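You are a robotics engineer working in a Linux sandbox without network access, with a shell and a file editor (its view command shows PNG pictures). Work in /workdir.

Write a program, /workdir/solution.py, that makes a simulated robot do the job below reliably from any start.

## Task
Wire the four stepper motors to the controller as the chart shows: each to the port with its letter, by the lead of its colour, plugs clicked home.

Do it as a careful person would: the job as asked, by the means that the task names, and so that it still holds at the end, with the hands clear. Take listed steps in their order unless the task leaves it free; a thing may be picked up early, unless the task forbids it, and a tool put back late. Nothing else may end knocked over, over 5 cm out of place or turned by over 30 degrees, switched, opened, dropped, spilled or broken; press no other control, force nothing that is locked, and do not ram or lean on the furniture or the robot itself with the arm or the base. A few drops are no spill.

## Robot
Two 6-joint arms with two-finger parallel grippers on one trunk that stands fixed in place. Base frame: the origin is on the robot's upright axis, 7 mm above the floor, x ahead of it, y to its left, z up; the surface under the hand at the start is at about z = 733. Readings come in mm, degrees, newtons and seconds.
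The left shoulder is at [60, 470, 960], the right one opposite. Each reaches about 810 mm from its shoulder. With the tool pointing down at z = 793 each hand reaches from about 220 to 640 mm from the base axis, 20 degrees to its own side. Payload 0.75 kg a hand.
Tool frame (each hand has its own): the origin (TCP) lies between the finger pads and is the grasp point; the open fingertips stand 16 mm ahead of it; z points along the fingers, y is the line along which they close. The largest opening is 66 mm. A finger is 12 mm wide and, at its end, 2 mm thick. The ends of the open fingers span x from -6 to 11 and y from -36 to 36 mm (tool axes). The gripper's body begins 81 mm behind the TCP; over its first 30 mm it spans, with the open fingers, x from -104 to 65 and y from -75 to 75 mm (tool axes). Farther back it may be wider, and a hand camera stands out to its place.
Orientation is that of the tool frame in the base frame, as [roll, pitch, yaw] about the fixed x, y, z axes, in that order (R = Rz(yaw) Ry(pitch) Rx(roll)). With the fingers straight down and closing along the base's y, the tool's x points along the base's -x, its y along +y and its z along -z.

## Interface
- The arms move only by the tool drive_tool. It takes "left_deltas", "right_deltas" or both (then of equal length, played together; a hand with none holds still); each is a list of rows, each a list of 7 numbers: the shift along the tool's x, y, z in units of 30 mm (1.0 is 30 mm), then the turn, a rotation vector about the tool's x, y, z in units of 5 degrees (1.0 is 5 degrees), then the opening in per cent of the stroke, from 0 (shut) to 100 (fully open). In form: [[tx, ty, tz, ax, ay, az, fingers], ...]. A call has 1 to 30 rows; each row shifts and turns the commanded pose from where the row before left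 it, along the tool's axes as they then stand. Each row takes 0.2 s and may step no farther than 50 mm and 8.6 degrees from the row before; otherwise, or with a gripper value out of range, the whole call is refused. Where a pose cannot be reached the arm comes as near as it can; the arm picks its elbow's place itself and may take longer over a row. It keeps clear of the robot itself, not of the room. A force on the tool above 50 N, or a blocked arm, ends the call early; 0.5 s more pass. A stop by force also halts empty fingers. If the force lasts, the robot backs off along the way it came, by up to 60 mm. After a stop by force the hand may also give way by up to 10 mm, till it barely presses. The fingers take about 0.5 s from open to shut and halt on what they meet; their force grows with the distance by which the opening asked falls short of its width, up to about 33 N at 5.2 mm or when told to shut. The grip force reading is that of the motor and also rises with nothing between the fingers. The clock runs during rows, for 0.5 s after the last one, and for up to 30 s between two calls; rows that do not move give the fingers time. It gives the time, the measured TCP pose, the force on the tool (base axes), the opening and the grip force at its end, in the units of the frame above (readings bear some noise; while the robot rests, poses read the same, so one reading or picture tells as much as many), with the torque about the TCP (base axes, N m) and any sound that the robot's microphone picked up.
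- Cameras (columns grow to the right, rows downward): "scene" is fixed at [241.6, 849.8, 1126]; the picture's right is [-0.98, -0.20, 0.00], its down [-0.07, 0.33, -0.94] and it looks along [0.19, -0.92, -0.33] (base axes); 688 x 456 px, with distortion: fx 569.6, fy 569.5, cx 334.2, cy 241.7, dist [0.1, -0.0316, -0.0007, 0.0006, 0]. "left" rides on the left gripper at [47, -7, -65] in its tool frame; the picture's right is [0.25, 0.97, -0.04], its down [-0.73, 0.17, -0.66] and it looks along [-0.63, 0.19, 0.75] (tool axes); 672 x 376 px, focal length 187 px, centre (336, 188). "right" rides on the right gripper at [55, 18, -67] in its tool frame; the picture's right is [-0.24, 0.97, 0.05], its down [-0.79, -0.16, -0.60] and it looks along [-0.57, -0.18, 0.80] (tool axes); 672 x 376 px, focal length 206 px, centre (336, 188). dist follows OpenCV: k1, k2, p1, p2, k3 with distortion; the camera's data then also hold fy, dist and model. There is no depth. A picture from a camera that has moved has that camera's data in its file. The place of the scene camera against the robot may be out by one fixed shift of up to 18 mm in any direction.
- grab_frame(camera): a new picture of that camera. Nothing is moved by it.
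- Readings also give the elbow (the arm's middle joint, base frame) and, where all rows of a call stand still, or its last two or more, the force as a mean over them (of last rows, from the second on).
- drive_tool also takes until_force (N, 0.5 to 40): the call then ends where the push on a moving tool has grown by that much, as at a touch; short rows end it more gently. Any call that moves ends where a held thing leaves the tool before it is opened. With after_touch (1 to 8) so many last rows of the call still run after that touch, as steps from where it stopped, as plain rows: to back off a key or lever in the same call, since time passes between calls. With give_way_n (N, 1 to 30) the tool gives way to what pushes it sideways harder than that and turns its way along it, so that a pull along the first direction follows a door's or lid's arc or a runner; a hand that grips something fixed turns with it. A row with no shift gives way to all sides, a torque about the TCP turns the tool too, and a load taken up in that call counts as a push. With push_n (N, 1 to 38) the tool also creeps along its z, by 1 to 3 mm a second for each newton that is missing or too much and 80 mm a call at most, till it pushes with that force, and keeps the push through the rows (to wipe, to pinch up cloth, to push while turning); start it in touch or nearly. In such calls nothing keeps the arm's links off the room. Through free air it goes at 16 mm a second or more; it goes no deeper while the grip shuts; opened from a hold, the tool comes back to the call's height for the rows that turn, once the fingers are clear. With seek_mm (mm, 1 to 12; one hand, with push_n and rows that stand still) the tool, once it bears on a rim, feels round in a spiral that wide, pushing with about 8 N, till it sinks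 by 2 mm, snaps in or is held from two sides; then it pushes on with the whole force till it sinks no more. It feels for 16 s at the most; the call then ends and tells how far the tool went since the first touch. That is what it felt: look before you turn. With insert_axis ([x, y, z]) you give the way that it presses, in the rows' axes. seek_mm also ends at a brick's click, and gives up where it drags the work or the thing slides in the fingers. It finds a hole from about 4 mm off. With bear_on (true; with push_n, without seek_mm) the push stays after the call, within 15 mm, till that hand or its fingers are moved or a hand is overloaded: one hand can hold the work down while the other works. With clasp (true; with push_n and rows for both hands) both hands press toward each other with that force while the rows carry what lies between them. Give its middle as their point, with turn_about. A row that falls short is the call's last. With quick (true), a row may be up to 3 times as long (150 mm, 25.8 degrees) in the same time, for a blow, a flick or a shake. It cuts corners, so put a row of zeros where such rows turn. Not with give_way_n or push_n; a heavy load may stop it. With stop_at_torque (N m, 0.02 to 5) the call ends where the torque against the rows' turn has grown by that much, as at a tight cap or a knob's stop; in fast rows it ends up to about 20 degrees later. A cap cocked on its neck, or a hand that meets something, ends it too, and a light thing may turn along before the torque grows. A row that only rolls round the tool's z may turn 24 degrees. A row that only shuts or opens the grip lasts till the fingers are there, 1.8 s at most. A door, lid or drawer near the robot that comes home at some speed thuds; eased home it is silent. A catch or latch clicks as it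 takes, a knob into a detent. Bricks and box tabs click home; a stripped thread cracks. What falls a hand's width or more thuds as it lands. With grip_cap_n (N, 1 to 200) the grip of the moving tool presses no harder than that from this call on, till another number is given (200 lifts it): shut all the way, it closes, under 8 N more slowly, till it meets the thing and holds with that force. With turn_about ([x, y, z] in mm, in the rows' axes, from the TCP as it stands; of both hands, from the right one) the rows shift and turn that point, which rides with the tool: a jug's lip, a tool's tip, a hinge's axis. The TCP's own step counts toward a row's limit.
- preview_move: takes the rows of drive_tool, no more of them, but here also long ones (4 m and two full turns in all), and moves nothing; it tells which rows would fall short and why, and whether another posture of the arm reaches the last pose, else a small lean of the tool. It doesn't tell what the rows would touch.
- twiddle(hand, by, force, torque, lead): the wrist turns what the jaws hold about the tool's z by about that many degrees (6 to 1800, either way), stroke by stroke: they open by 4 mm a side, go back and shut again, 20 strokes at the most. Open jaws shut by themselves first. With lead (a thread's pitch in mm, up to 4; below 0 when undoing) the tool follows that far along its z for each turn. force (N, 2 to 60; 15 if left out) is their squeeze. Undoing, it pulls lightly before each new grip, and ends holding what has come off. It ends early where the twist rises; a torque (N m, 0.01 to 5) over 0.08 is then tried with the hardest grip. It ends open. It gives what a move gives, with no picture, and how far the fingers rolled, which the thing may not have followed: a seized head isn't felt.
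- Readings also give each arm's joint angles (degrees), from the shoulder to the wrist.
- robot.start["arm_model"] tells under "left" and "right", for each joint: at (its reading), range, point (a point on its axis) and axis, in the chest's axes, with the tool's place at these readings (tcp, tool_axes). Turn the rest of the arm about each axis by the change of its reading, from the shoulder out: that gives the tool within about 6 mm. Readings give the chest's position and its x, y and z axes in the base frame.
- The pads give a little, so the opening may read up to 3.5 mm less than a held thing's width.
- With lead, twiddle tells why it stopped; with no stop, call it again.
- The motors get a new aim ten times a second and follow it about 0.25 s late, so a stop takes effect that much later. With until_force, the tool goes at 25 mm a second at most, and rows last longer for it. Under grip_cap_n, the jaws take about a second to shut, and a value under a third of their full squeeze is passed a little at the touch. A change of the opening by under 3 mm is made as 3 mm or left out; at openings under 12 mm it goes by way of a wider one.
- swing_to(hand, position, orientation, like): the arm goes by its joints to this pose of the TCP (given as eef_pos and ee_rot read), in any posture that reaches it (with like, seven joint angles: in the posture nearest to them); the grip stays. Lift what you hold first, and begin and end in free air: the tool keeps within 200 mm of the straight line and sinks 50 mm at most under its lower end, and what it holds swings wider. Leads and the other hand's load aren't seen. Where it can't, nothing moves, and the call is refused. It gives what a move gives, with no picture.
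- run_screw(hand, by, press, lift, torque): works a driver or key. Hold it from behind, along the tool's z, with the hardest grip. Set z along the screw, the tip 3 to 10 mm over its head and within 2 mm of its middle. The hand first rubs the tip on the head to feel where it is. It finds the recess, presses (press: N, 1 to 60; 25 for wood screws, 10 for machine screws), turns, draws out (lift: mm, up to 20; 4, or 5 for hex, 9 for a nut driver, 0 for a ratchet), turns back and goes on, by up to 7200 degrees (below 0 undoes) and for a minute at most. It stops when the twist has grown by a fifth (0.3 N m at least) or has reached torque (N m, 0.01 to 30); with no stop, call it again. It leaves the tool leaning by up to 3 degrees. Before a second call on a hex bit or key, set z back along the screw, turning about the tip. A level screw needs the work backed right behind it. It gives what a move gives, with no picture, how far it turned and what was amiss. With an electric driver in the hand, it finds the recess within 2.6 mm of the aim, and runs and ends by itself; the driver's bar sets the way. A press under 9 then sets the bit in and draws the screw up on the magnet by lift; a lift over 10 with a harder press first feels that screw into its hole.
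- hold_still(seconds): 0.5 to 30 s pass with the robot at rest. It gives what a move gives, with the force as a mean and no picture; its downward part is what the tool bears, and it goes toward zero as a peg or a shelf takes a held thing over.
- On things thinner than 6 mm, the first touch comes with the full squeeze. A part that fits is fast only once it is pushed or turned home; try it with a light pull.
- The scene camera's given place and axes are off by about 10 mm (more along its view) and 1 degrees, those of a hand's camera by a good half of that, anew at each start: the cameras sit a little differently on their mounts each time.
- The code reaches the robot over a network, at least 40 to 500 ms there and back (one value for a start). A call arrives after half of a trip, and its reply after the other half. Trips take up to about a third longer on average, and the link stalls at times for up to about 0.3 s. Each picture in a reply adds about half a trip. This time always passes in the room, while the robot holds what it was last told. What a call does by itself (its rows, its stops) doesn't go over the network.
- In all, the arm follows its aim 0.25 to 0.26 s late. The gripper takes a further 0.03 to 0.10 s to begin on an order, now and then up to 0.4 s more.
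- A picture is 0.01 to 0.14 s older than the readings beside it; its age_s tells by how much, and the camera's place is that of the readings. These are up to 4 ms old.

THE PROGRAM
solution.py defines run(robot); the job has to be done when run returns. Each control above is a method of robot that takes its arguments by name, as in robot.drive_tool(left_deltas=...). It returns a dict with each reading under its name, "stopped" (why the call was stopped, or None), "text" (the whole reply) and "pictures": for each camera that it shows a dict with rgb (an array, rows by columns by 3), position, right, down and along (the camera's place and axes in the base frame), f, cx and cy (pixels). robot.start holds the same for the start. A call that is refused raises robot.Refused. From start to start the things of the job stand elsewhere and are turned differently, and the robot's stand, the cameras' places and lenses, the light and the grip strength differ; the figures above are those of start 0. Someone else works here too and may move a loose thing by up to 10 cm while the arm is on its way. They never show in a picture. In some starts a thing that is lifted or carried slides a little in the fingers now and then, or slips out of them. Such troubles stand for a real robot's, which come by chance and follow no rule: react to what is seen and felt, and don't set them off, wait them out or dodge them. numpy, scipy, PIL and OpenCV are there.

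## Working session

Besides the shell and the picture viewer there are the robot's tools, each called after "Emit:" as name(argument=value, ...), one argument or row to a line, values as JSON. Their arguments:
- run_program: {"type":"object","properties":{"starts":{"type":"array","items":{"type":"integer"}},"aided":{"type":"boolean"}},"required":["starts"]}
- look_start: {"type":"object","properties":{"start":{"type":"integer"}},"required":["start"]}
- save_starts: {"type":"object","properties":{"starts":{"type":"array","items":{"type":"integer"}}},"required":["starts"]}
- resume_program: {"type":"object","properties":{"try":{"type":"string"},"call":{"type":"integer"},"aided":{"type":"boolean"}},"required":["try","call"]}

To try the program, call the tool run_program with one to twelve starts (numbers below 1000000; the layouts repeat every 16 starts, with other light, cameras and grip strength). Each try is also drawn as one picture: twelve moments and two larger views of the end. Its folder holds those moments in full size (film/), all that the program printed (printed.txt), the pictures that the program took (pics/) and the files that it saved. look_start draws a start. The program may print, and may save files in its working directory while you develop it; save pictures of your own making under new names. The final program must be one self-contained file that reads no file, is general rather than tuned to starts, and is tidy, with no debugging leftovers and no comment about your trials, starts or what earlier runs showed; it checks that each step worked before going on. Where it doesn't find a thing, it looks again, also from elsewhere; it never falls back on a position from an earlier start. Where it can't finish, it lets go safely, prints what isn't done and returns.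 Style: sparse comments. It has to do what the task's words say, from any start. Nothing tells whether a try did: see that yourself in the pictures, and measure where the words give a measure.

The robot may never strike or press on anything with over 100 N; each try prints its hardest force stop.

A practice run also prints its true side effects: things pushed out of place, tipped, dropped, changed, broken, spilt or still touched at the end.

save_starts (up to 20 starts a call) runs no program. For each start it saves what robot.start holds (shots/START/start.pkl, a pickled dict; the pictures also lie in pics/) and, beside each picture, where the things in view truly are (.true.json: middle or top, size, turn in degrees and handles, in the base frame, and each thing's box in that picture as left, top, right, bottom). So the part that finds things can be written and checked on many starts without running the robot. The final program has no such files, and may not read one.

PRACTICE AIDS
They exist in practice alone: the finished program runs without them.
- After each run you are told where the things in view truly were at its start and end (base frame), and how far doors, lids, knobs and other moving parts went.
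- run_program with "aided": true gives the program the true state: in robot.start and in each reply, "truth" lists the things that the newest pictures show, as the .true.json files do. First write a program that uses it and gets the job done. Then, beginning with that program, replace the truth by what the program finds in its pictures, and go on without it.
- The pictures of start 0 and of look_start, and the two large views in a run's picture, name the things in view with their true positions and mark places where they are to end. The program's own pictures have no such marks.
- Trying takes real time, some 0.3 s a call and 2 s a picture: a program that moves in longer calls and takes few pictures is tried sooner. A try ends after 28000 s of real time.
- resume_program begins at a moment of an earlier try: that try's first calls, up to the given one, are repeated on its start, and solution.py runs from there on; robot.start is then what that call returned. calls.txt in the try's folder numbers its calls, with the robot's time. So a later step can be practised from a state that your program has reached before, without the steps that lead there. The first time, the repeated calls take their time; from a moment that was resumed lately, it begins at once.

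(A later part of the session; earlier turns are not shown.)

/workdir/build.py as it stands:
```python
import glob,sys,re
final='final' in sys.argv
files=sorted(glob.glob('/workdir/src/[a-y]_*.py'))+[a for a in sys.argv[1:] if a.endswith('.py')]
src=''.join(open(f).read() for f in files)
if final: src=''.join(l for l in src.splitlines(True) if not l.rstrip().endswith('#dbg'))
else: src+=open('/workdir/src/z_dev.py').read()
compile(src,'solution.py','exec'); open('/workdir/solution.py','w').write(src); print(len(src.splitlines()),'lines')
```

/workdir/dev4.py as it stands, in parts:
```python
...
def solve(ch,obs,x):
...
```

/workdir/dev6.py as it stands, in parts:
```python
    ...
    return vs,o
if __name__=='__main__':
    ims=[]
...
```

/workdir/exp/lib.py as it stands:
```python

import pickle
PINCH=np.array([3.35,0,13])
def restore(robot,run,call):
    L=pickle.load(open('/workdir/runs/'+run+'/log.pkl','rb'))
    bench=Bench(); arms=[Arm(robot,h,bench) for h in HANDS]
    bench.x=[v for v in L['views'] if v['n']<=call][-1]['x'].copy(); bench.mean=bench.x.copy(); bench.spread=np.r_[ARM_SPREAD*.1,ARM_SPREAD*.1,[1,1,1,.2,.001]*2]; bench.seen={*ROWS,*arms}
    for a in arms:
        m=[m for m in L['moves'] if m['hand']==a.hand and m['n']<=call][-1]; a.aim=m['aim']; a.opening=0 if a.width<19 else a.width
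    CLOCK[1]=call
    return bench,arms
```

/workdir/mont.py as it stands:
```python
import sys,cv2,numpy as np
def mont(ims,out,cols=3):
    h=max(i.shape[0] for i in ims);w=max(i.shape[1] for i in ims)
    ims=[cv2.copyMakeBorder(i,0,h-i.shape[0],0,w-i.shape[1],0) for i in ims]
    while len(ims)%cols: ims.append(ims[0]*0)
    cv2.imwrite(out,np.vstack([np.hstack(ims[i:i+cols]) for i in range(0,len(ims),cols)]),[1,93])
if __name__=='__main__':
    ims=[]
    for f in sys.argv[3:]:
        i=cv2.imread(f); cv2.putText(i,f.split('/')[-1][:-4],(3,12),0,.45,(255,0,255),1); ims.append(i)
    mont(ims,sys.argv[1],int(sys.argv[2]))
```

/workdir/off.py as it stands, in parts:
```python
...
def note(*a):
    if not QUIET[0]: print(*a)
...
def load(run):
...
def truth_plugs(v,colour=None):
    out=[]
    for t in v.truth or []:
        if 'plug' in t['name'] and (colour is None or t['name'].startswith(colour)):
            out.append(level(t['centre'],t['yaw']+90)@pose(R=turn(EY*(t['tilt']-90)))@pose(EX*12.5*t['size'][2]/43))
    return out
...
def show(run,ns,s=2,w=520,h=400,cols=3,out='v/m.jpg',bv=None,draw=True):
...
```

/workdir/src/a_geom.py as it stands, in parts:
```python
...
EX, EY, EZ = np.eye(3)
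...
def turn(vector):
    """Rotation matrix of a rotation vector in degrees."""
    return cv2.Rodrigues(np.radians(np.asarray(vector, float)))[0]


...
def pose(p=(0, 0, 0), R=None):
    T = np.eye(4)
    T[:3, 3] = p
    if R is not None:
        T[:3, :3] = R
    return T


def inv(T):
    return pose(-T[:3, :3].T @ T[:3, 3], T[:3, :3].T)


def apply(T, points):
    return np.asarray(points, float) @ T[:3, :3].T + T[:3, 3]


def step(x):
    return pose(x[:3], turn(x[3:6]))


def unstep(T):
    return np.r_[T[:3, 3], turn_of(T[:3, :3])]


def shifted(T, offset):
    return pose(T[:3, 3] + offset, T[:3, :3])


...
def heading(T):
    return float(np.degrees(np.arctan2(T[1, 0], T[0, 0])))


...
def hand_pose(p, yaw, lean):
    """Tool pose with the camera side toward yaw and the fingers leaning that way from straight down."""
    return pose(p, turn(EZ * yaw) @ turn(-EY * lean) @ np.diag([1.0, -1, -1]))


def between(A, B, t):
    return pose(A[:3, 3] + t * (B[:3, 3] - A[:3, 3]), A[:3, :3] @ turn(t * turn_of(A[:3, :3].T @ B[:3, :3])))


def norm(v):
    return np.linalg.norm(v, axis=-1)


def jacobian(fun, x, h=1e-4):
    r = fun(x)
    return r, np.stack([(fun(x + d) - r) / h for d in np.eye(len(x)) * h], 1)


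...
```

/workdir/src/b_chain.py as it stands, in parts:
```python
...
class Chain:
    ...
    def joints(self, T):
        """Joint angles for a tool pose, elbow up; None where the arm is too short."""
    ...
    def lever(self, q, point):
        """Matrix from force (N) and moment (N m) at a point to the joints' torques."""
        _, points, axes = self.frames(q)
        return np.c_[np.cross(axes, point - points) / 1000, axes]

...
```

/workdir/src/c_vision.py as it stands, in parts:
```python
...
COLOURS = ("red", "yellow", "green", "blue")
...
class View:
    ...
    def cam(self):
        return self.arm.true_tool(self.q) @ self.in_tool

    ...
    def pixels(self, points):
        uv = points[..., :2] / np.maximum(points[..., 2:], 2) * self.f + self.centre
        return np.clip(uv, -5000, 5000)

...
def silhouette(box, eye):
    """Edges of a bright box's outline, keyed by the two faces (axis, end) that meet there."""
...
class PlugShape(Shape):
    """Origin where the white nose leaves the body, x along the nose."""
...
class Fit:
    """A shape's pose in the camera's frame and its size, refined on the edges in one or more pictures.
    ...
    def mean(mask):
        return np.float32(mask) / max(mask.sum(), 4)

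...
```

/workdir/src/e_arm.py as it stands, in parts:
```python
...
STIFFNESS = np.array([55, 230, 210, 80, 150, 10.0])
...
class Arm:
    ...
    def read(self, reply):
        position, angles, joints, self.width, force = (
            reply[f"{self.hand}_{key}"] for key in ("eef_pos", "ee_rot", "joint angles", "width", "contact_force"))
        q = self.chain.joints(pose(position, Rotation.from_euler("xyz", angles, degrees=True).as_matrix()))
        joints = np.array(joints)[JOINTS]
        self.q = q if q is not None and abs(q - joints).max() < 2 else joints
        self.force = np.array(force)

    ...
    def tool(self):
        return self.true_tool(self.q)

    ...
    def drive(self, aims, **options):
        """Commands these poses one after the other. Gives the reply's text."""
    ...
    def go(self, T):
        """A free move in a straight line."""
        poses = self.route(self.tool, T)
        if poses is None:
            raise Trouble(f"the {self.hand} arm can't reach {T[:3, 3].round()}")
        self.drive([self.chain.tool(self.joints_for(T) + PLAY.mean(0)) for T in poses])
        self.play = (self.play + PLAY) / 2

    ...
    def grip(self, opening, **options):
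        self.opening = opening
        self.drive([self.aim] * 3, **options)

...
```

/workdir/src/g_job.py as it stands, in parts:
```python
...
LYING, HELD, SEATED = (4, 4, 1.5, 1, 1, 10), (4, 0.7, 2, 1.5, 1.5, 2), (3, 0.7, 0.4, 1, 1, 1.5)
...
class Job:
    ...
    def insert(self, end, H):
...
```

View /workdir/v/m.jpg

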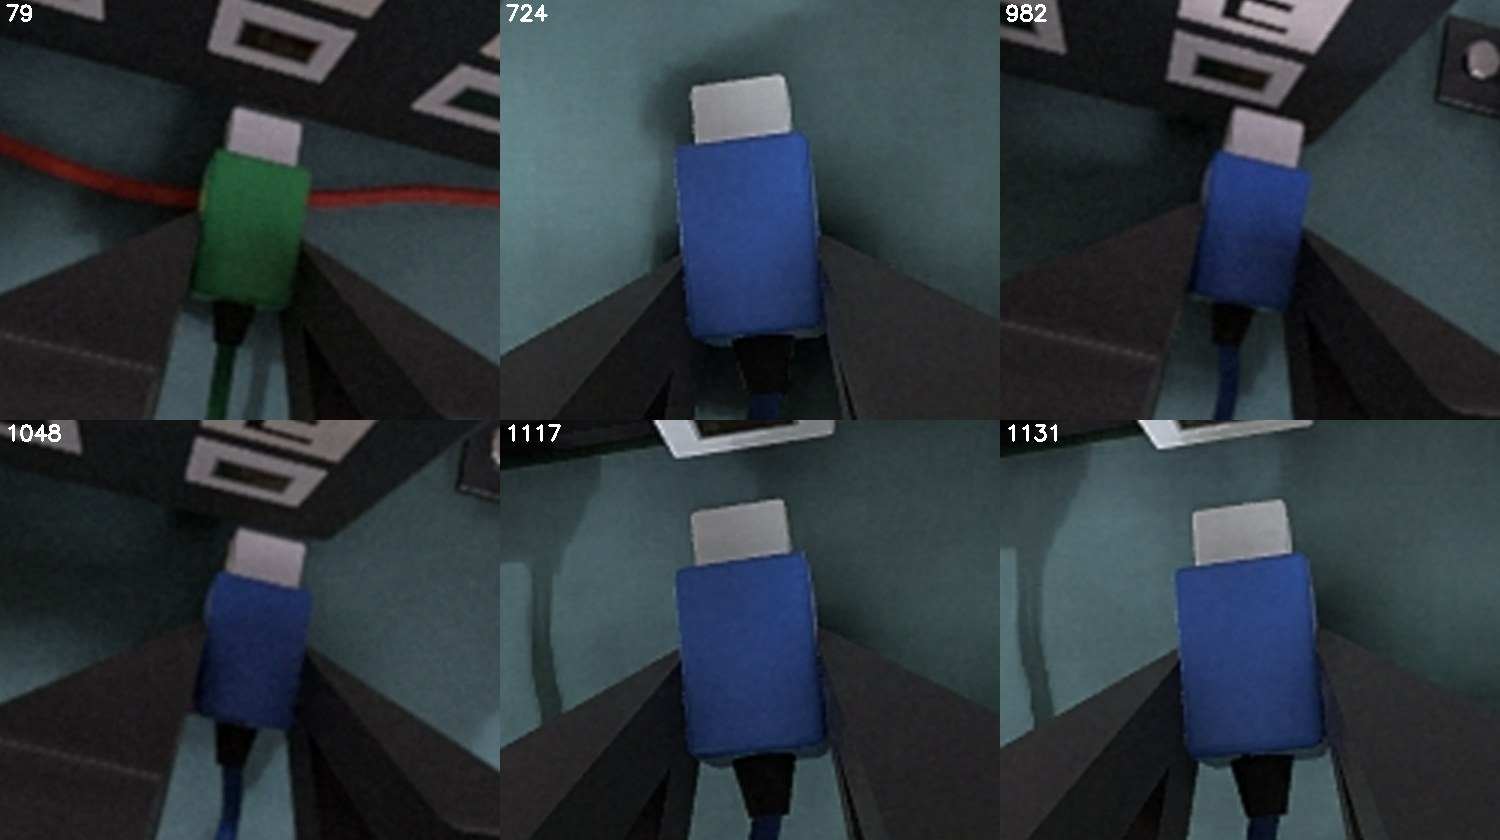

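```bash
cd /workdir && cat > exp/e6.py <<'E'
def _run(robot):
    bench,arms=restore(robot,'013_start1',90); a,r=arms; c=a.chain
    def raw(arm,aims,tag):
        try: t=arm.drive(aims)
        except Trouble as e: t='STOP'
        note(tag,'lag',arm.chain.joints(aims[-1])-arm.q,'d',norm(aims[-1][:3,3]-arm.chain.tool(arm.q)[:3,3]),arm.chain.tool(arm.q)[:3,3],arm.force,'SNAP' if 'snap' in t else '',t=='STOP')
        return t
    def line(arm,T,n): return [between(arm.aim,T,(k+1)/n) for k in range(n)]
    q0=a.q.copy(); cmd=c.joints(a.aim); tip=apply(c.tool(q0),(20,0,33)); J=c.lever(q0,tip)[:,:3]
    rad=np.r_[(tip-c.shoulder)[:2],0]; rad/=norm(rad)
    for f in (3,6,9,12,15,18,21):
        if raw(a,line(a,c.tool(cmd+np.degrees(J@rad*f/STIFFNESS)),2),'radial %d'%f)=='STOP': break
    else:
        raw(a,line(a,c.tool(cmd),6),'back')
        for w in np.arange(.4,5,.4):
            if raw(a,line(a,c.tool(cmd-[w,0,0,0,0,0]),1),'waist %.1f'%w)=='STOP': break
    a.aim=c.tool(a.q); r.read(robot.hold_still(seconds=.5)); note('right aim err',unstep(inv(r.aim)@r.chain.tool(r.q))); r.aim=r.chain.tool(r.q)
    a.grip(27); raw(a,line(a,shifted(a.aim,(-30,0,90)),5),'up')
    def wiggle(arm):
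        q=arm.chain.joints(arm.aim); L=[]
        for s in (1,-1,1,-1,1,-1):
            arm.drive(line(arm,arm.chain.tool(q+s*(2+.1*len(L))),3)); L.append(arm.chain.joints(arm.aim)-arm.q)
        L=np.array(L); note(arm.hand,'centre',L.mean(0),'half',(L[::2].mean(0)-L[1::2].mean(0))/2,'sd',np.r_[L[::2]-L[::2].mean(0),L[1::2]-L[1::2].mean(0)].std(0)*1.22)
    for arm in arms:
        wiggle(arm)
        T=shifted(arm.chain.tool(arm.q),EZ*15)
        rep=robot.swing_to(hand=arm.hand,position=T[:3,3].tolist(),orientation=Rotation.from_matrix(T[:3,:3]).as_euler('xyz',degrees=True).tolist(),like=np.insert(arm.q,2,0).tolist())
        arm.read(rep); arm.aim=T; note(rep['text'][-200:],arm.chain.joints(T)-arm.q)
        wiggle(arm)
    note(robot.preview_move(left_deltas=[[0,0,30,0,0,0,40]])['text'])
    # stick-slip in small steps
    rng=np.random.default_rng(0)
    for n,rows in ((12,1),(12,3)):
        a.go(hand_pose((450,100,880),0,40)); L=[]
        for k in range(n):
            a.drive(line(a,shifted(a.aim,EX*(2 if rows==1 else 6)),rows)); L.append(np.r_[c.joints(a.aim)-a.q,a.aim[:3,3]-c.tool(a.q)[:3,3]])
        note(np.array(L))
E
python3 build.py exp/lib.py exp/e6.py
```

```text
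1507 lines
```

Emit:
resume_program(
  try="013_start1",
  call=90,
  aided=true,
)

```text
start 1: the program ran to its end; ended at 1759 s after 1143 calls; force stops 0; side effects: none; picture: runs/014_start1/film.png
truly, at the start (base frame, mm): green motor lead middle [278.0, -13.0, 750.0]; green motor plug middle [290.0, 233.0, 754.0], turned -5.0 degrees; green motor plug middle [308.0, -260.0, 754.0], turned -166.0 degrees; yellow motor lead middle [337.0, -75.0, 750.0]; yellow motor plug middle [346.0, 174.0, 754.0], turned -2.0 degrees; yellow motor plug middle [331.0, -324.0, 754.0], turned 178.0 degrees; blue motor lead middle [388.0, -32.0, 750.0]; blue motor plug middle [429.0, 209.0, 754.0], turned -15.0 degrees; blue motor plug middle [403.0, -275.0, 754.0], turned 174.0 degrees; red motor lead middle [515.0, -58.0, 750.0]; red motor plug middle [505.0, 184.0, 754.0], turned 29.0 degrees; red motor plug middle [520.0, -298.0, 754.0], turned -160.0 degrees; dropper bottle middle [320.0, 321.0, 802.0], turned -91.0 degrees; dusting brush middle [291.0, 369.0, 803.0], turned -77.0 degrees; grease pot middle [294.0, 441.0, 781.0], turned -85.0 degrees
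truly, at the end (base frame, mm): green motor lead middle [368.0, -54.0, 756.0]; green motor plug middle [529.0, 79.0, 776.0], turned -87.0 degrees; green motor plug middle [422.0, -190.0, 755.0], turned -87.0 degrees; yellow motor lead middle [420.0, -159.0, 762.0]; yellow motor plug middle [327.0, 3.0, 755.0], turned 3.0 degrees; yellow motor plug middle [521.0, -274.0, 777.0], turned -95.0 degrees; blue motor lead middle [368.0, -95.0, 756.0]; blue motor plug middle [368.0, 126.0, 754.0], turned 161.0 degrees; blue motor plug middle [520.0, -211.0, 776.0], turned 92.0 degrees; red motor lead middle [364.0, -58.0, 756.0]; red motor plug middle [476.0, 119.0, 754.0], turned -21.0 degrees; red motor plug middle [449.0, -151.0, 756.0], turned -69.0 degrees; dusting brush middle [291.0, 369.0, 803.0], turned -77.0 degrees; dropper bottle middle [320.0, 321.0, 802.0], turned -91.0 degrees; cleaning caddy middle [512.0, 432.0, 769.0], turned -101.0 degrees
o Z of the motors: the right arm was stopped: stopped in row 4 (right hand): the arm was blocked; the commanded pose is now the measured one
green lead to Z of the motors: the right arm was stopped: stopped in row 4 (right hand): the arm was blocked; the commanded pose is now the measured one
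blue lead to E of the motors: the right arm was stopped: stopped in row 3 (right hand): the arm was blocked; the commanded pose is now the measured one
blue lead to E of the motors: its plug has gone
blue lead to E of the motors: the right arm was stopped: stopped in row 3 (right hand): the arm was blocked; the commanded pose is now the measured one
yellow lead to Y of the controller: its plug has gone
red lead to X of the controller: its plug has gone
red lead to X of the controller: its plug has gone
red lead to X of the controller: its plug has gone
yellow lead to Y of the controller: its plug has gone
yellow lead to Y of the controller: its plug has gone
green lead to Z of the controller: its plug has gone
green lead to Z of the controller: its plug has gone
green lead to Z of the controller: its plug has gone
blue lead to E of the controller: its plug has gone
blue lead to E of the controller: its plug has gone
blue lead to E of the controller: its plug has gone
green lead to Z of the motors: its plug isn't between the fingers
green lead to Z of the motors: its plug isn't between the fingers
blue lead to E of the motors: the right arm was stopped: stopped in row 3 (right hand): the arm was blocked; the commanded pose is now the measured one
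blue lead to E of the motors: the right arm was stopped: stopped in row 3 (right hand): the arm was blocked; the commanded pose is now the measured one
red lead to X of the controller: its plug has gone
red lead to X of the controller: its plug has gone
yellow lead to Y of the controller: its plug isn't between the fingers
yellow lead to Y of the controller: its plug isn't between the fingers
yellow lead to Y of the controller: its plug isn't between the fingers
green lead to Z of the controller: its plug has gone
green lead to Z of the controller: its plug has gone
green lead to Z of the controller: its plug has moved
blue lead to E of the controller: its plug has gone
blue lead to E of the controller: its plug has gone
blue lead to E of the controller: its plug has gone
Not done: ['red lead to X of the controller', 'yellow lead to Y of the controller', 'green lead to Z of the controller', 'blue lead to E of the controller']
```

```bash
cd /workdir; cat build.py; sed -i 's/^def _run(robot)/def run(robot)/' exp/e6.py; grep -v "sight\|  plug\|(array" runs/014_start1/notes.txt | grep -n "WORK blue lead to E of the motors" | tail -3; grep -v "sight\|  plug\|(array" runs/014_start1/notes.txt | awk '/WORK blue lead to E of the motors/{n=NR} {a[NR]=$0} END{for(i=n;i<n+16;i++)print a[i]}' | cut -c1-160; grep -n "heard" runs/014_start1/notes.txt | cut -c1-70; ls runs | tail -2
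```

```text
import glob,sys,re
final='final' in sys.argv
files=sorted(glob.glob('/workdir/src/[a-y]_*.py'))+[a for a in sys.argv[1:] if a.endswith('.py')]
src=''.join(open(f).read() for f in files)
if final: src=''.join(l for l in src.splitlines(True) if not l.rstrip().endswith('#dbg'))
else: src+=open('/workdir/src/z_dev.py').read()
compile(src,'solution.py','exec'); open('/workdir/solution.py','w').write(src); print(len(src.splitlines()),'lines')
211:1304.3 #848 WORK blue lead to E of the motors [ 488.97 -183.65  754.6 ] -52.28
228:1363.5 #904 WORK blue lead to E of the motors [ 476.23 -248.6   754.17] -51.6
241:1403.1 #942 WORK blue lead to E of the motors [ 483.67 -246.59  754.37] -37.99
1403.1 #942 WORK blue lead to E of the motors [ 483.67 -246.59  754.37] -37.99
1411.8 #952 pinch at [-14.58  -0.01   1.66] plug z 6.86 miss [ 0.37 -0.1  -0.11]
1413.4 #953 width 16.3 16.85
1424.8 #965 probe 0 0 [ 0.17 -0.39  0.32] [ 1.56 -4.19  0.26] [ 40.78  35.09 106.16 -80.46  26.26 -69.13]
1426.0 #966   push 4 [ 1.76 -0.55 -0.06] [-11.4  -3.8   3.2]
1427.2 #967   push 8 [ 4.59  0.34 -0.02] [-12.7  -3.2   1.4]
1428.4 #968   push 12 [6.88 0.38 0.01] [-19.3  -3.6   2.7]
1429.7 #969 TEXT ['heard: snap']
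1429.7 #969   push 16 [ 8.82  0.35 -0.15] [-23.2  -1.1   4. ]
1432.5 #970   push -4 [ 7.25  0.47 -0.19] [-6.4 -7.3  6.8]
1434.7 #973 NOT SEATED
1442.7 #977 WORK red lead to X of the controller [566.83 268.01 754.89] 74.43
1442.7 #977 DRAG
1442.7 #977 drag 309 [442.34 -28.01 750.46] [ 282.25 -124.99  762.46] right
1464.2 #985 cord width 2.3
1467.2 #987 TEXT ['heard: pop, pop']
139: 566.4 #254 TEXT ['heard: snap']
332:1045.8 #657 TEXT ['heard: snap']
408:1295.2 #841 TEXT ['heard: snap']
454:1395.0 #935 TEXT ['heard: snap', 'stopped in row 3 (right hand): t
456:1396.5 #936 TEXT ['heard: pop']
470:1429.7 #969 TEXT ['heard: snap']
481:1467.2 #987 TEXT ['heard: pop, pop']
013_start1
014_start1
```

```bash
cd /workdir && head -2 exp/e6.py && python3 build.py exp/lib.py exp/e6.py && grep -n "^def run\|^_run" solution.py
```

```text
def run(robot):
    bench,arms=restore(robot,'013_start1',90); a,r=arms; c=a.chain
1507 lines
1425:def run(robot):
1442:def run(robot):
1498:_run = run
1499:def run(robot):
```

Emit:
resume_program(
  try="013_start1",
  call=90,
  aided=true,
)

```text
start 1: the program ran to its end; ended at 227 s after 68 calls; force stops 0; side effects: none; picture: runs/015_start1/film.png
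truly, at the start (base frame, mm): green motor lead middle [278.0, -13.0, 750.0]; green motor plug middle [290.0, 233.0, 754.0], turned -5.0 degrees; green motor plug middle [308.0, -260.0, 754.0], turned -166.0 degrees; yellow motor lead middle [337.0, -75.0, 750.0]; yellow motor plug middle [346.0, 174.0, 754.0], turned -2.0 degrees; yellow motor plug middle [331.0, -324.0, 754.0], turned 178.0 degrees; blue motor lead middle [388.0, -32.0, 750.0]; blue motor plug middle [429.0, 209.0, 754.0], turned -15.0 degrees; blue motor plug middle [403.0, -275.0, 754.0], turned 174.0 degrees; red motor lead middle [515.0, -58.0, 750.0]; red motor plug middle [505.0, 184.0, 754.0], turned 29.0 degrees; red motor plug middle [520.0, -298.0, 754.0], turned -160.0 degrees; dropper bottle middle [320.0, 321.0, 802.0], turned -91.0 degrees; dusting brush middle [291.0, 369.0, 803.0], turned -77.0 degrees; grease pot middle [294.0, 441.0, 781.0], turned -85.0 degrees
truly, at the end (base frame, mm): green motor lead middle [353.0, -41.0, 757.0]; green motor plug middle [531.0, 80.0, 778.0], turned -91.0 degrees; green motor plug middle [305.0, -265.0, 754.0], turned -166.0 degrees; yellow motor lead middle [337.0, -75.0, 750.0]; yellow motor plug middle [346.0, 174.0, 754.0], turned -2.0 degrees; yellow motor plug middle [331.0, -324.0, 754.0], turned 178.0 degrees; blue motor lead middle [388.0, -32.0, 750.0]; blue motor plug middle [429.0, 209.0, 754.0], turned -15.0 degrees; blue motor plug middle [403.0, -275.0, 754.0], turned 174.0 degrees; red motor lead middle [515.0, -58.0, 750.0]; red motor plug middle [505.0, 184.0, 754.0], turned 29.0 degrees; red motor plug middle [520.0, -298.0, 754.0], turned -160.0 degrees; dropper bottle middle [320.0, 321.0, 802.0], turned -91.0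 degrees; cleaning caddy middle [512.0, 431.0, 769.0], turned -100.0 degrees; dusting brush middle [291.0, 369.0, 803.0], turned -77.0 degrees; grease pot middle [294.0, 441.0, 781.0], turned -85.0 degrees
```

```bash
cd /workdir && cut -c1-260 runs/015_start1/notes.txt | head -70
```

```text
 154.0 #91 radial 3 lag [-6.31 -0.4  -1.11 -2.3   0.23  0.95] d 70.74 [520.6  81.  786.7] [-24.5   7.1   0.9]  False
 155.0 #92 TEXT ['heard: snap']
 155.0 #92 radial 6 lag [-6.2  -0.55 -1.31 -2.59  0.24  0.87] d 70.83 [521.4  81.  786.8] [-21.1   1.6  -1.5] SNAP False
 156.0 #93 radial 9 lag [-6.17 -0.75 -1.53 -2.62  0.15  0.49] d 71.49 [521.9  80.9 786.6] [-20.4  -0.6  -2.5]  False
 157.0 #94 radial 12 lag [-6.19 -1.06 -1.4  -3.26 -0.39  1.  ] d 72.65 [522.1  80.7 786.4] [-30.   11.1  -1.9]  False
 158.0 #95 radial 15 lag [-6.18 -1.2  -1.61 -3.64 -0.56  1.16] d 74.05 [522.1  80.6 786.4] [-28.1   9.6  -3.5]  False
 158.9 #96 radial 18 lag [-6.2  -1.39 -1.79 -3.85 -0.83  0.92] d 75.69 [522.1  80.5 786.3] [-27.8   9.   -3. ]  False
 159.9 #97 radial 21 lag [-6.17 -1.47 -2.21 -3.82 -0.75  0.62] d 77.28 [522.3  80.4 786.4] [-27.8   6.1  -4. ]  False
 161.8 #98 back lag [-6.13 -0.52 -0.26 -2.5   0.23  1.28] d 68.75 [522.8  81.1 786.8] [-18.4  -1.    0.4]  False
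 162.6 #99 waist 0.4 lag [-6.5  -0.48 -0.34 -2.48  0.37  1.26] d 72.93 [522.8  81.1 786.8] [-15.   -8.4  -2. ]  False
 163.4 #100 waist 0.8 lag [-6.91 -0.49 -0.32 -2.49  0.36  1.27] d 77.18 [522.8  81.  786.8] [-17.9  -5.2  -0.6]  False
 164.2 #101 waist 1.2 lag [-7.33 -0.52 -0.25 -2.52  0.26  1.22] d 81.36 [522.8  81.  786.8] [-19.3  -5.7  -0.1]  False
 165.3 #102 TEXT ['stopped in row 1 (left hand): the arm was blocked; the commanded pose is now the measured one']
 165.3 #102 waist 1.6 lag [-7.69 -0.45 -0.39 -2.58  0.18  1.35] d 84.93 [522.6  82.  786.7] [-4.2  5.9 -0.2]  True
 165.3 #102 right aim err [-4.19  2.85  3.15 -0.69 -0.28 -0.71]
 169.4 #104 up lag [ 0.2  -0.69 -0.19  0.64  0.5  -1.14] d 7.14 [494.1  83.6 869.9] [  6.9 -10.3  -4.2]  False
 176.8 #110 left centre [ 0.02  0.07 -0.64  0.47  0.42 -0.59] half [0.17 0.71 0.57 0.23 0.18 0.31] sd [0.03 0.15 0.13 0.18 0.18 0.17]
 176.8 #110 les: [31.0, -21.0, 0.0, 124.1, -12.7, 80.2, -76.8]
right_elbow: [16.1, -497.1, 1261.1]
chest position: [0.1, 0.1, 960.0]
chest axes: [[1.0, 0.0, 0.0], [0.0, 1.0, 0.0], [0.0, 0.0, 1.0]]
stops so far: 1 [-0.03 -1.19 -0.84  0.07  0.2  -0.43]
 185.2 #116 left centre [-0.   -1.01 -0.92 -0.1  -0.05 -0.17] half [0.23 0.9  0.32 0.29 0.37 0.19] sd [0.07 0.23 0.27 0.34 0.28 0.23]
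 192.5 #122 right centre [ 0.2  -0.17  0.07  0.12  0.04  0.22] half [0.21 0.38 0.55 0.19 0.16 0.14] sd [0.1  0.15 0.27 0.1  0.24 0.17]
 192.5 #122 gles: [28.7, -22.8, 0.0, 120.7, -15.0, 80.3, -79.7]
right_elbow: [6.0, -500.0, 1259.8]
chest position: [0.1, 0.1, 960.0]
chest axes: [[1.0, 0.0, 0.0], [0.0, 1.0, 0.0], [0.0, 0.0, 1.0]]
stops so far: 1 [ 0.03 -0.33 -1.2   0.14  0.31 -0.16]
 200.7 #128 right centre [-0.12 -0.35 -0.63 -0.05 -0.08 -0.15] half [0.36 0.4  0.53 0.05 0.25 0.22] sd [0.16 0.22 0.14 0.12 0.14 0.06]
 200.7 #128 left hand would fall short: row 1 (row 1: joint 2 at its end (1 is at the shoulder); short by 724.0 mm and 0.0 degrees; no clear posture reaches the last pose from here)
 212.2 #141 [[-0.01 -1.6  -0.67  0.09  0.17 -0.43  3.33 -4.34 18.16]
 [-0.22 -1.44 -0.91  0.04  0.03 -0.51  5.43 -4.24 18.16]
 [-0.4  -1.25 -1.27  0.19  0.05 -0.68  7.23 -4.34 18.16]
 [-0.38 -1.01 -1.23  0.22  0.04 -0.64  6.73 -3.94 15.76]
 [-0.38 -0.85 -1.2   0.21 -0.03 -0.62  6.53 -3.84 14.26]
 [-0.35 -0.73 -1.07  0.12 -0.1  -0.55  6.03 -3.44 12.56]
 [-0.33 -0.47 -1.04  0.14 -0.11 -0.49  5.53 -3.14  9.96]
 [-0.29 -0.29 -1.18  0.11 -0.01 -0.42  5.63 -3.44  9.26]
 [-0.26 -0.3  -1.25  0.18  0.07 -0.48  5.53 -3.74  9.66]
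 [-0.27 -0.26 -1.37  0.24  0.1  -0.57  5.83 -3.94  9.86]
 [-0.38 -0.43 -1.19  0.24  0.03 -0.65  6.13 -2.84 10.46]
 [-0.44 -0.25 -1.36  0.23 -0.02 -0.69  6.93 -3.04  9.76]]
 227.4 #154 [[-0.26 -1.15 -1.23  0.09  0.06 -0.44  6.33 -4.94 17.26]
 [-0.41 -0.64 -1.21  0.04 -0.15 -0.49  6.93 -3.74 12.66]
 [-0.32 -0.28 -1.34  0.22  0.06 -0.6   6.13 -3.64  9.86]
 [-0.41 -0.36 -1.21  0.2  -0.03 -0.62  6.43 -2.74  9.96]
 [-0.37 -0.35 -1.25  0.25  0.01 -0.63  6.23 -2.94 10.16]
 [-0.33 -0.14 -1.33  0.   -0.04 -0.42  6.53 -3.34  9.06]
 [-0.29 -0.43 -1.12  0.14 -0.08 -0.44  5.63 -3.24 10.56]
 [-0.38 -0.32 -1.11  0.01 -0.04 -0.35  6.33 -2.04  9.66]
 [-0.37 -0.4  -1.18  0.18 -0.1  -0.61  6.33 -2.64 10.66]
 [-0.26 -0.35 -1.08  0.03  0.03 -0.26  5.43 -2.44  9.86]
 [-0.45 -0.29 -1.19  0.08 -0.03 -0.54  6.93 -1.44  9.96]
 [-0.4  -0.32 -1.26  0.05  0.   -0.44  6.93 -1.84 10.76]]
 227.4 #154 cpu 0.34
```

```bash
cd /workdir && grep -v "sight\|  plug\|letters\|fingers " runs/013_start0/notes.txt | cut -c1-150 | sed -n 3,60p; ls runs/013_start0/film | head -20 | tr '\n' ' '
```

```text
 126.0 #60 edges -299.92 -347.18
 126.0 #60 red lead to X of the controller (array([415.71, 358.89, 740.47]), 124)
 126.0 #60 red lead to X of the motors (array([ 496.52, -126.08,  740.47]), -108)
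 126.0 #60 yellow lead to Y of the controller (array([281.36, 289.35, 740.47]), 92)
 126.0 #60 yellow lead to Y of the motors (array([ 383.08, -218.51,  740.47]), -76)
 126.0 #60 green lead to Z of the controller (array([393.07, 382.4 , 740.47]), 92)
 126.0 #60 green lead to Z of the motors (array([ 262.77, -119.19,  740.47]), -116)
 126.0 #60 blue lead to E of the controller (array([478.91, 385.95, 740.47]), 108)
 126.0 #60 blue lead to E of the motors (array([432.63, -83.27, 740.47]), -140)
 136.3 #63 WORK green lead to Z of the motors [ 262.47 -119.61  740.75] -116.58
 136.3 #63 MOVE
 148.9 #73 pinch at [-14.    -0.2    1.82] plug z 5.01 miss [ 0.61  0.61 -0.78]
 150.8 #74 width 16.6 16.87
 166.8 #82 WORK yellow lead to Y of the motors [ 384.23 -219.48  740.04] -75.53
 178.3 #92 pinch at [-15.16  -0.25   2.85] plug z 5.02 miss [-0.08 -0.27 -0.08]
 180.3 #93 width 16.6 16.87
 194.4 #105 probe 0 0 [-1.05  0.66 -0.04] [ 2.27 -2.8  -0.  ] [ 42.31  44.75  88.75 -59.56  28.06 -91.55]
 195.7 #106   push 4 [ 1.23 -1.   -0.15] [-11.7  -5.2   3.6]
 197.2 #107   push 8 [ 2.1   0.05 -0.07] [-16.3  -3.9   5.5]
 198.5 #108   push 12 [ 2.33  0.41 -0.21] [-22.5  -5.9   4.7]
 199.9 #109   push 16 [ 3.63  0.56 -0.1 ] [-22.4  -3.1   1.3]
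 201.2 #110   push 20 [ 3.77  0.76 -0.18] [-33.5  -7.1   4.9]
 202.9 #111 TEXT ['stops so far: 1', 'stopped in row 3 (right hand): the arm was blocked; the commanded pose is now the measured one']
 202.9 #111 TROUBLE the right arm was stopped: stopped in row 3 (right hand): the arm was blocked; the commanded pose is now the measured one
 204.3 #112 TEXT ['stops so far: 1']
 205.7 #113 TEXT ['stops so far: 1']
 208.0 #114 TEXT ['stops so far: 1']
 209.2 #115 TEXT ['stops so far: 1']
 210.8 #116 TEXT ['stops so far: 1']
 212.3 #117 TEXT ['stops so far: 1']
 212.3 #118 WORK red lead to X of the motors [ 500.16 -124.08  739.83] -106.8
 212.3 #118 MOVE
 219.8 #119 TEXT ['stops so far: 1']
 225.4 #120 TEXT ['stops so far: 1']
 226.9 #121 TEXT ['stops so far: 1']
 228.6 #123 TEXT ['stops so far: 1']
 229.8 #124 TEXT ['stops so far: 1']
 231.6 #126 TEXT ['stops so far: 1']
 232.8 #127 TEXT ['stops so far: 1']
 233.7 #128 TEXT ['stops so far: 1']
 233.7 #129 pinch at [-13.4   -0.02   2.68] plug z 3.9 miss [-0.23 -0.07 -0.35]
 235.7 #130 TEXT ['stops so far: 1']
 235.7 #130 width 16.6 16.87
 237.0 #131 TEXT ['stops so far: 1']
 241.0 #132 TEXT ['stops so far: 1']
 243.4 #133 TEXT ['stops so far: 1']
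 246.2 #134 TEXT ['stops so far: 1']
 247.3 #135 TEXT ['stops so far: 1']
 247.3 #135 TROUBLE the right arm can't reach [399. -16. 883.]
 248.7 #136 TEXT ['stops so far: 1']
 249.9 #137 TEXT ['stops so far: 1']
 249.9 #137 TROUBLE the right arm can't reach [399. -17. 883.]
 251.3 #138 TEXT ['stops so far: 1']
 251.3 #138 cpu 13.0
00_0s.png 01_23s.png 02_35s.png 03_53s.png 04_72s.png 05_95s.png 06_106s.png 07_133s.png 08_159s.png 09_191s.png 10_212s.png 11_251s.png 
```

View /workdir/runs/013_start0/film.png

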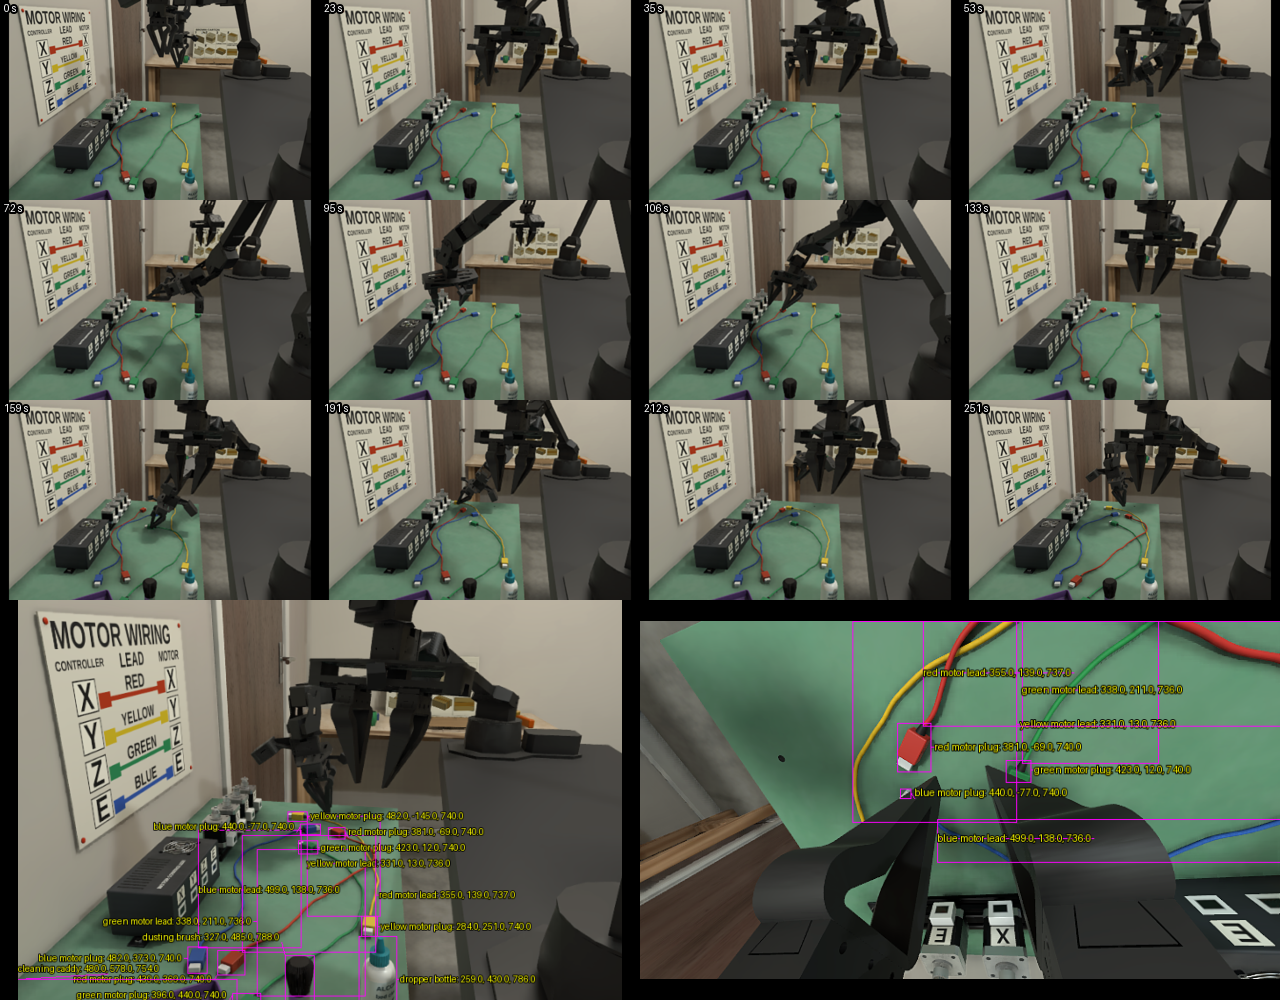

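```bash
cd /workdir && cat > t10.py <<'E'
from off import *
for run in ('013_start0','013_start1'):
    b,V=load('runs/'+run); seen={}
    for v in V:
        for t in v.truth or []:
            if 'lead' not in t['name'] and 'plug' not in t['name']: seen[t['name'],round(t['centre'][1]/20)]=t
    for t in list(seen.values()): print({k:x for k,x in t.items() if k in('name','centre','size','yaw','handles')})
    print(b.x[-10:])
b,V=bv=load('runs/013_start0')
print([v.n for v in V if v.n>80])
show(0,(92,98,118),bv=bv,w=500,h=500,s=3)
E
python3 t10.py | cut -c1-200
```

```text
{'name': 'dropper bottle', 'centre': [259.0, 430.0, 786.0], 'size': [33.0, 33.0, 107.0], 'yaw': -122.0}
{'name': 'dusting brush', 'centre': [327.0, 485.0, 788.0], 'size': [26.0, 26.0, 109.0], 'yaw': -133.0}
{'name': 'grease pot', 'centre': [254.0, 570.0, 765.0], 'size': [37.0, 37.0, 65.0], 'yaw': -43.0}
{'name': 'bed glue stick', 'centre': [275.0, 672.0, 781.0], 'size': [27.0, 27.0, 97.0], 'yaw': -68.0}
{'name': 'cleaning caddy', 'centre': [480.0, 578.0, 754.0], 'size': [206.0, 263.0, 41.0], 'yaw': -52.0}
[537.42 242.57 761.74   4.15   0.99 557.59 -37.05 762.1    4.23   0.98]
{'name': 'dusting brush', 'centre': [291.0, 369.0, 803.0], 'size': [26.0, 26.0, 112.0], 'yaw': -77.0}
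{'name': 'dropper bottle', 'centre': [320.0, 321.0, 802.0], 'size': [34.0, 34.0, 109.0], 'yaw': -91.0}
{'name': 'grease pot', 'centre': [294.0, 441.0, 781.0], 'size': [38.0, 38.0, 66.0], 'yaw': -85.0}
{'name': 'bed glue stick', 'centre': [342.0, 538.0, 797.0], 'size': [27.0, 27.0, 99.0], 'yaw': -125.0}
{'name': 'cleaning caddy', 'centre': [512.0, 431.0, 769.0], 'size': [210.0, 268.0, 42.0], 'yaw': -100.0}
[ 549.32   98.67  774.59   -1.72    0.97  540.29 -180.84  775.21   -1.8     0.97]
[82, 85, 88, 92, 98, 118, 122, 125, 129]
```

View /workdir/v/m.jpg

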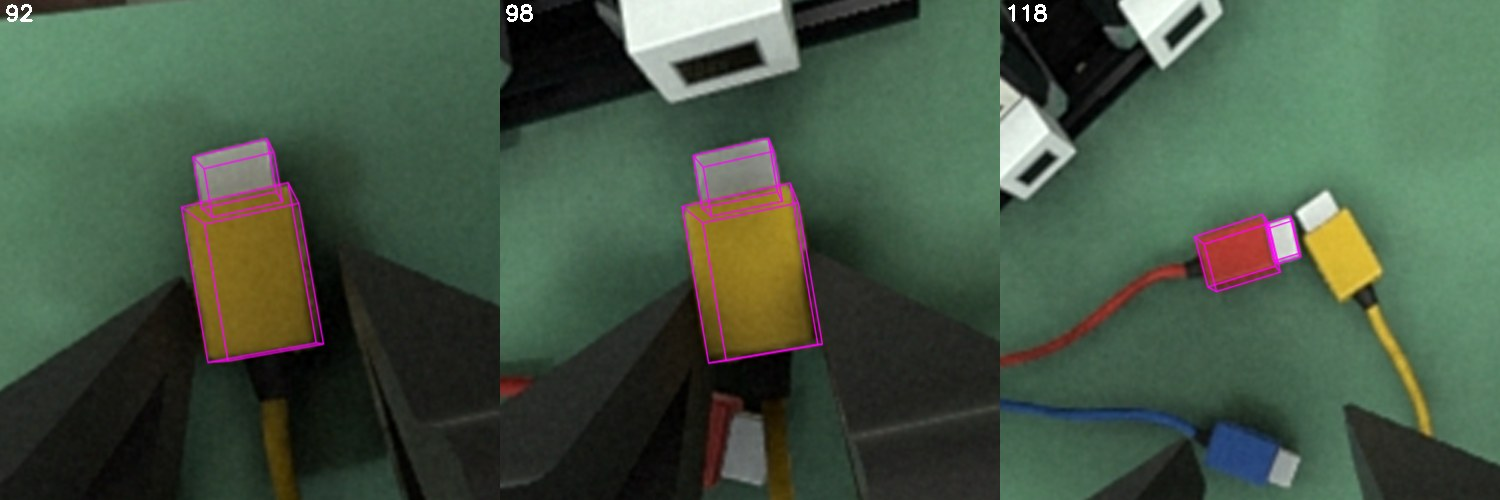

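```bash
cd /workdir && sed -i "s/turn(EY\*(t\['tilt'\]-90))/turn(EY*(90-t['tilt']))/" off.py && cat > t11.py <<'E'
from off import *
from scipy.optimize import least_squares
def rounded(box,eye,r):
    box=np.array(box,float); out={}
    for key,(a,b,inw) in silhouette(box+[[r],[-r]],eye).items():
        n=np.cross(b-a,a-eye); n*=-np.sign(n@inw)/norm(n)
        out[key]=(a+r*n,b+r*n,inw)
    return out
class PS(PlugShape):
    def __init__(s,c,p):
        s.colour=c; s.p=p; s.body=((-p[0],-9,-7),(0,9,7)); s.nose=((0,-p[3],-p[4]),(p[2],p[3],p[4])); s.solids=(np.array(s.body)+[[.8],[-.8]],np.array(s.nose)+[[.4],[-.4]],PlugShape.collar)
    def edges(s,eye): return [(s.colour+' edge',rounded(s.body,eye,s.p[1]).values()),('pale',[e for k,e in rounded(s.nose,eye,s.p[5]).items() if k[:2]!=(0,0)])]
def cases(runs):
    C=[]
    for run in runs:
        b,V=load('runs/'+run)
        for v,l in zip(V,b.log['views']):
            for col,g,sp,P,x in l.get('plugs',[]):
                b.x=x; T=min(truth_plugs(v,col) or [pose()],key=lambda T:norm(T[:3,3]-P[:3,3]))
                e=unstep(inv(T)@P)
                if norm(e[:3])<14 and abs(e[5])<4 and norm(P[:3,3]-v.cam[:3,3])<135 and sp!=SEATED: C.append((b,x,v,col,P,T,sp,run))
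    return C
if __name__=='__main__':
    C=cases(['013_start0','013_start1']); print(len(C))
    p=np.array([26,1.,9,6.5,3.5,.3])
    for it in range(2):
        D=[]
        for b,x,v,col,P,T,sp,run in C:
            b.x=x; G=pose(P[:3,3],turn(EZ*(heading(P)-heading(T)))@T[:3,:3]); S=PS(col,p)
            f=Fit([(v,S)],inv(v.cam)@G,b.size,[4,4,4,.3,.3,3,1e-4],(3,2,1.5,1.5))
            if f.share<.9: continue
            _,_,off,n,uv,w=f.found[0]; eye=inv(f.T)[:3,3]/b.size
            E=lambda p:{**{('b',)+k:e for k,e in rounded(PS(col,p).body,eye,p[1]).items()},**{('n',)+k:e for k,e in rounded(PS(col,p).nose,eye,p[5]).items()}}
            E0=E(p); keys=[min(E0,key=lambda k:norm(np.cross(o-E0[k][0],E0[k][1]-E0[k][0]))/norm(E0[k][1]-E0[k][0])) for o in off]
            isb=np.array([k[0]=='b' for k in keys])
            def res(z):
                E1=E(p+z[:6]); o=off+np.array([(E1.get(k,E0[k])[0]+E1.get(k,E0[k])[1]-E0[k][0]-E0[k][1])/2 for k in keys])
                return ((v.pixels(apply(f.T@step([*z[8:11],0,0,z[11]]),o*b.size))-uv)*n).sum(1)+np.where(isb,z[6],z[7])
            r,J=jacobian(res,np.zeros(12)); w=w/(1+(r/.4)**2); D.append((r,J,w,keys,col,v,run))
        N=np.diag([.01,.01,.01,.01,30,10,100,100.]);g=np.zeros(8)
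        for r,J,w,*_ in D:
            A=J*np.sqrt(w)[:,None]; rr=r*np.sqrt(w); Q=np.linalg.qr(A[:,8:])[0]; A=A[:,:8]-Q@(Q.T@A[:,:8]); rr=rr-Q@(Q.T@rr); N+=A.T@A; g+=A.T@rr
        z=-np.linalg.solve(N,g); p=p+z[:6]; print(len(D),p,z[6:],np.sqrt(np.mean([np.average(d[0]**2,weights=d[2]) for d in D])))
    import collections; R=collections.defaultdict(list)
    for r,J,w,keys,col,v,run in D:
        for k,a in zip(keys,r): R[k,col].append(a)
    for k in sorted({k for k,c in R}): print(k,[(c,len(R[k,c]),round(float(np.median(R[k,c])),2)) for c in COLOURS if len(R[k,c])>10])
E
python3 t11.py
```

```text
77
56 [25.96  1.31  9.04  6.5   3.56  0.33] [ 0.02 -0.02] 0.23763229800031432
62 [25.89  1.4   9.06  6.49  3.61  0.39] [ 0.04 -0.02] 0.20742182015783495
('b', 0, 0, 1, 0) []
('b', 0, 0, 1, 1) [('red', 11, -0.26)]
('b', 0, 0, 2, 0) [('red', 49, -0.52), ('yellow', 23, -0.23), ('green', 22, -0.1), ('blue', 69, -0.08)]
('b', 0, 0, 2, 1) [('red', 23, 0.06), ('green', 18, 0.2)]
('b', 0, 1, 1, 0) [('red', 31, 0.08), ('blue', 19, -0.09)]
('b', 0, 1, 1, 1) [('blue', 12, -0.14)]
('b', 0, 1, 2, 0) []
('b', 0, 1, 2, 1) [('red', 174, -0.12), ('yellow', 96, -0.19), ('green', 117, -0.11), ('blue', 264, -0.12)]
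('b', 1, 0, 2, 0) [('red', 59, -0.08), ('yellow', 60, -0.05), ('green', 100, -0.03), ('blue', 106, -0.11)]
('b', 1, 0, 2, 1) [('red', 62, -0.12), ('yellow', 28, -0.14), ('green', 30, -0.18), ('blue', 97, -0.03)]
('b', 1, 1, 2, 0) [('red', 62, -0.06), ('yellow', 19, -0.1), ('green', 17, -0.42), ('blue', 45, -0.03)]
('b', 1, 1, 2, 1) [('red', 79, 0.02), ('yellow', 58, -0.05), ('green', 65, -0.06), ('blue', 102, -0.13)]
('n', 0, 1, 1, 0) [('red', 15, 0.06), ('blue', 12, -0.08)]
('n', 0, 1, 1, 1) [('blue', 13, -0.14)]
('n', 0, 1, 2, 0) [('red', 23, -0.03)]
('n', 0, 1, 2, 1) [('red', 125, 0.1), ('yellow', 69, 0.08), ('green', 85, 0.03), ('blue', 199, 0.06)]
('n', 1, 0, 2, 0) [('red', 53, 0.2), ('yellow', 25, -0.05), ('green', 37, 0.0), ('blue', 48, -0.04)]
('n', 1, 0, 2, 1) [('red', 24, -0.05), ('yellow', 11, -0.0), ('green', 11, -0.15), ('blue', 48, 0.12)]
('n', 1, 1, 2, 0) [('red', 22, -0.04), ('blue', 41, 0.18)]
('n', 1, 1, 2, 1) [('red', 66, 0.07), ('yellow', 31, -0.01), ('green', 41, -0.05), ('blue', 66, -0.01)]
```

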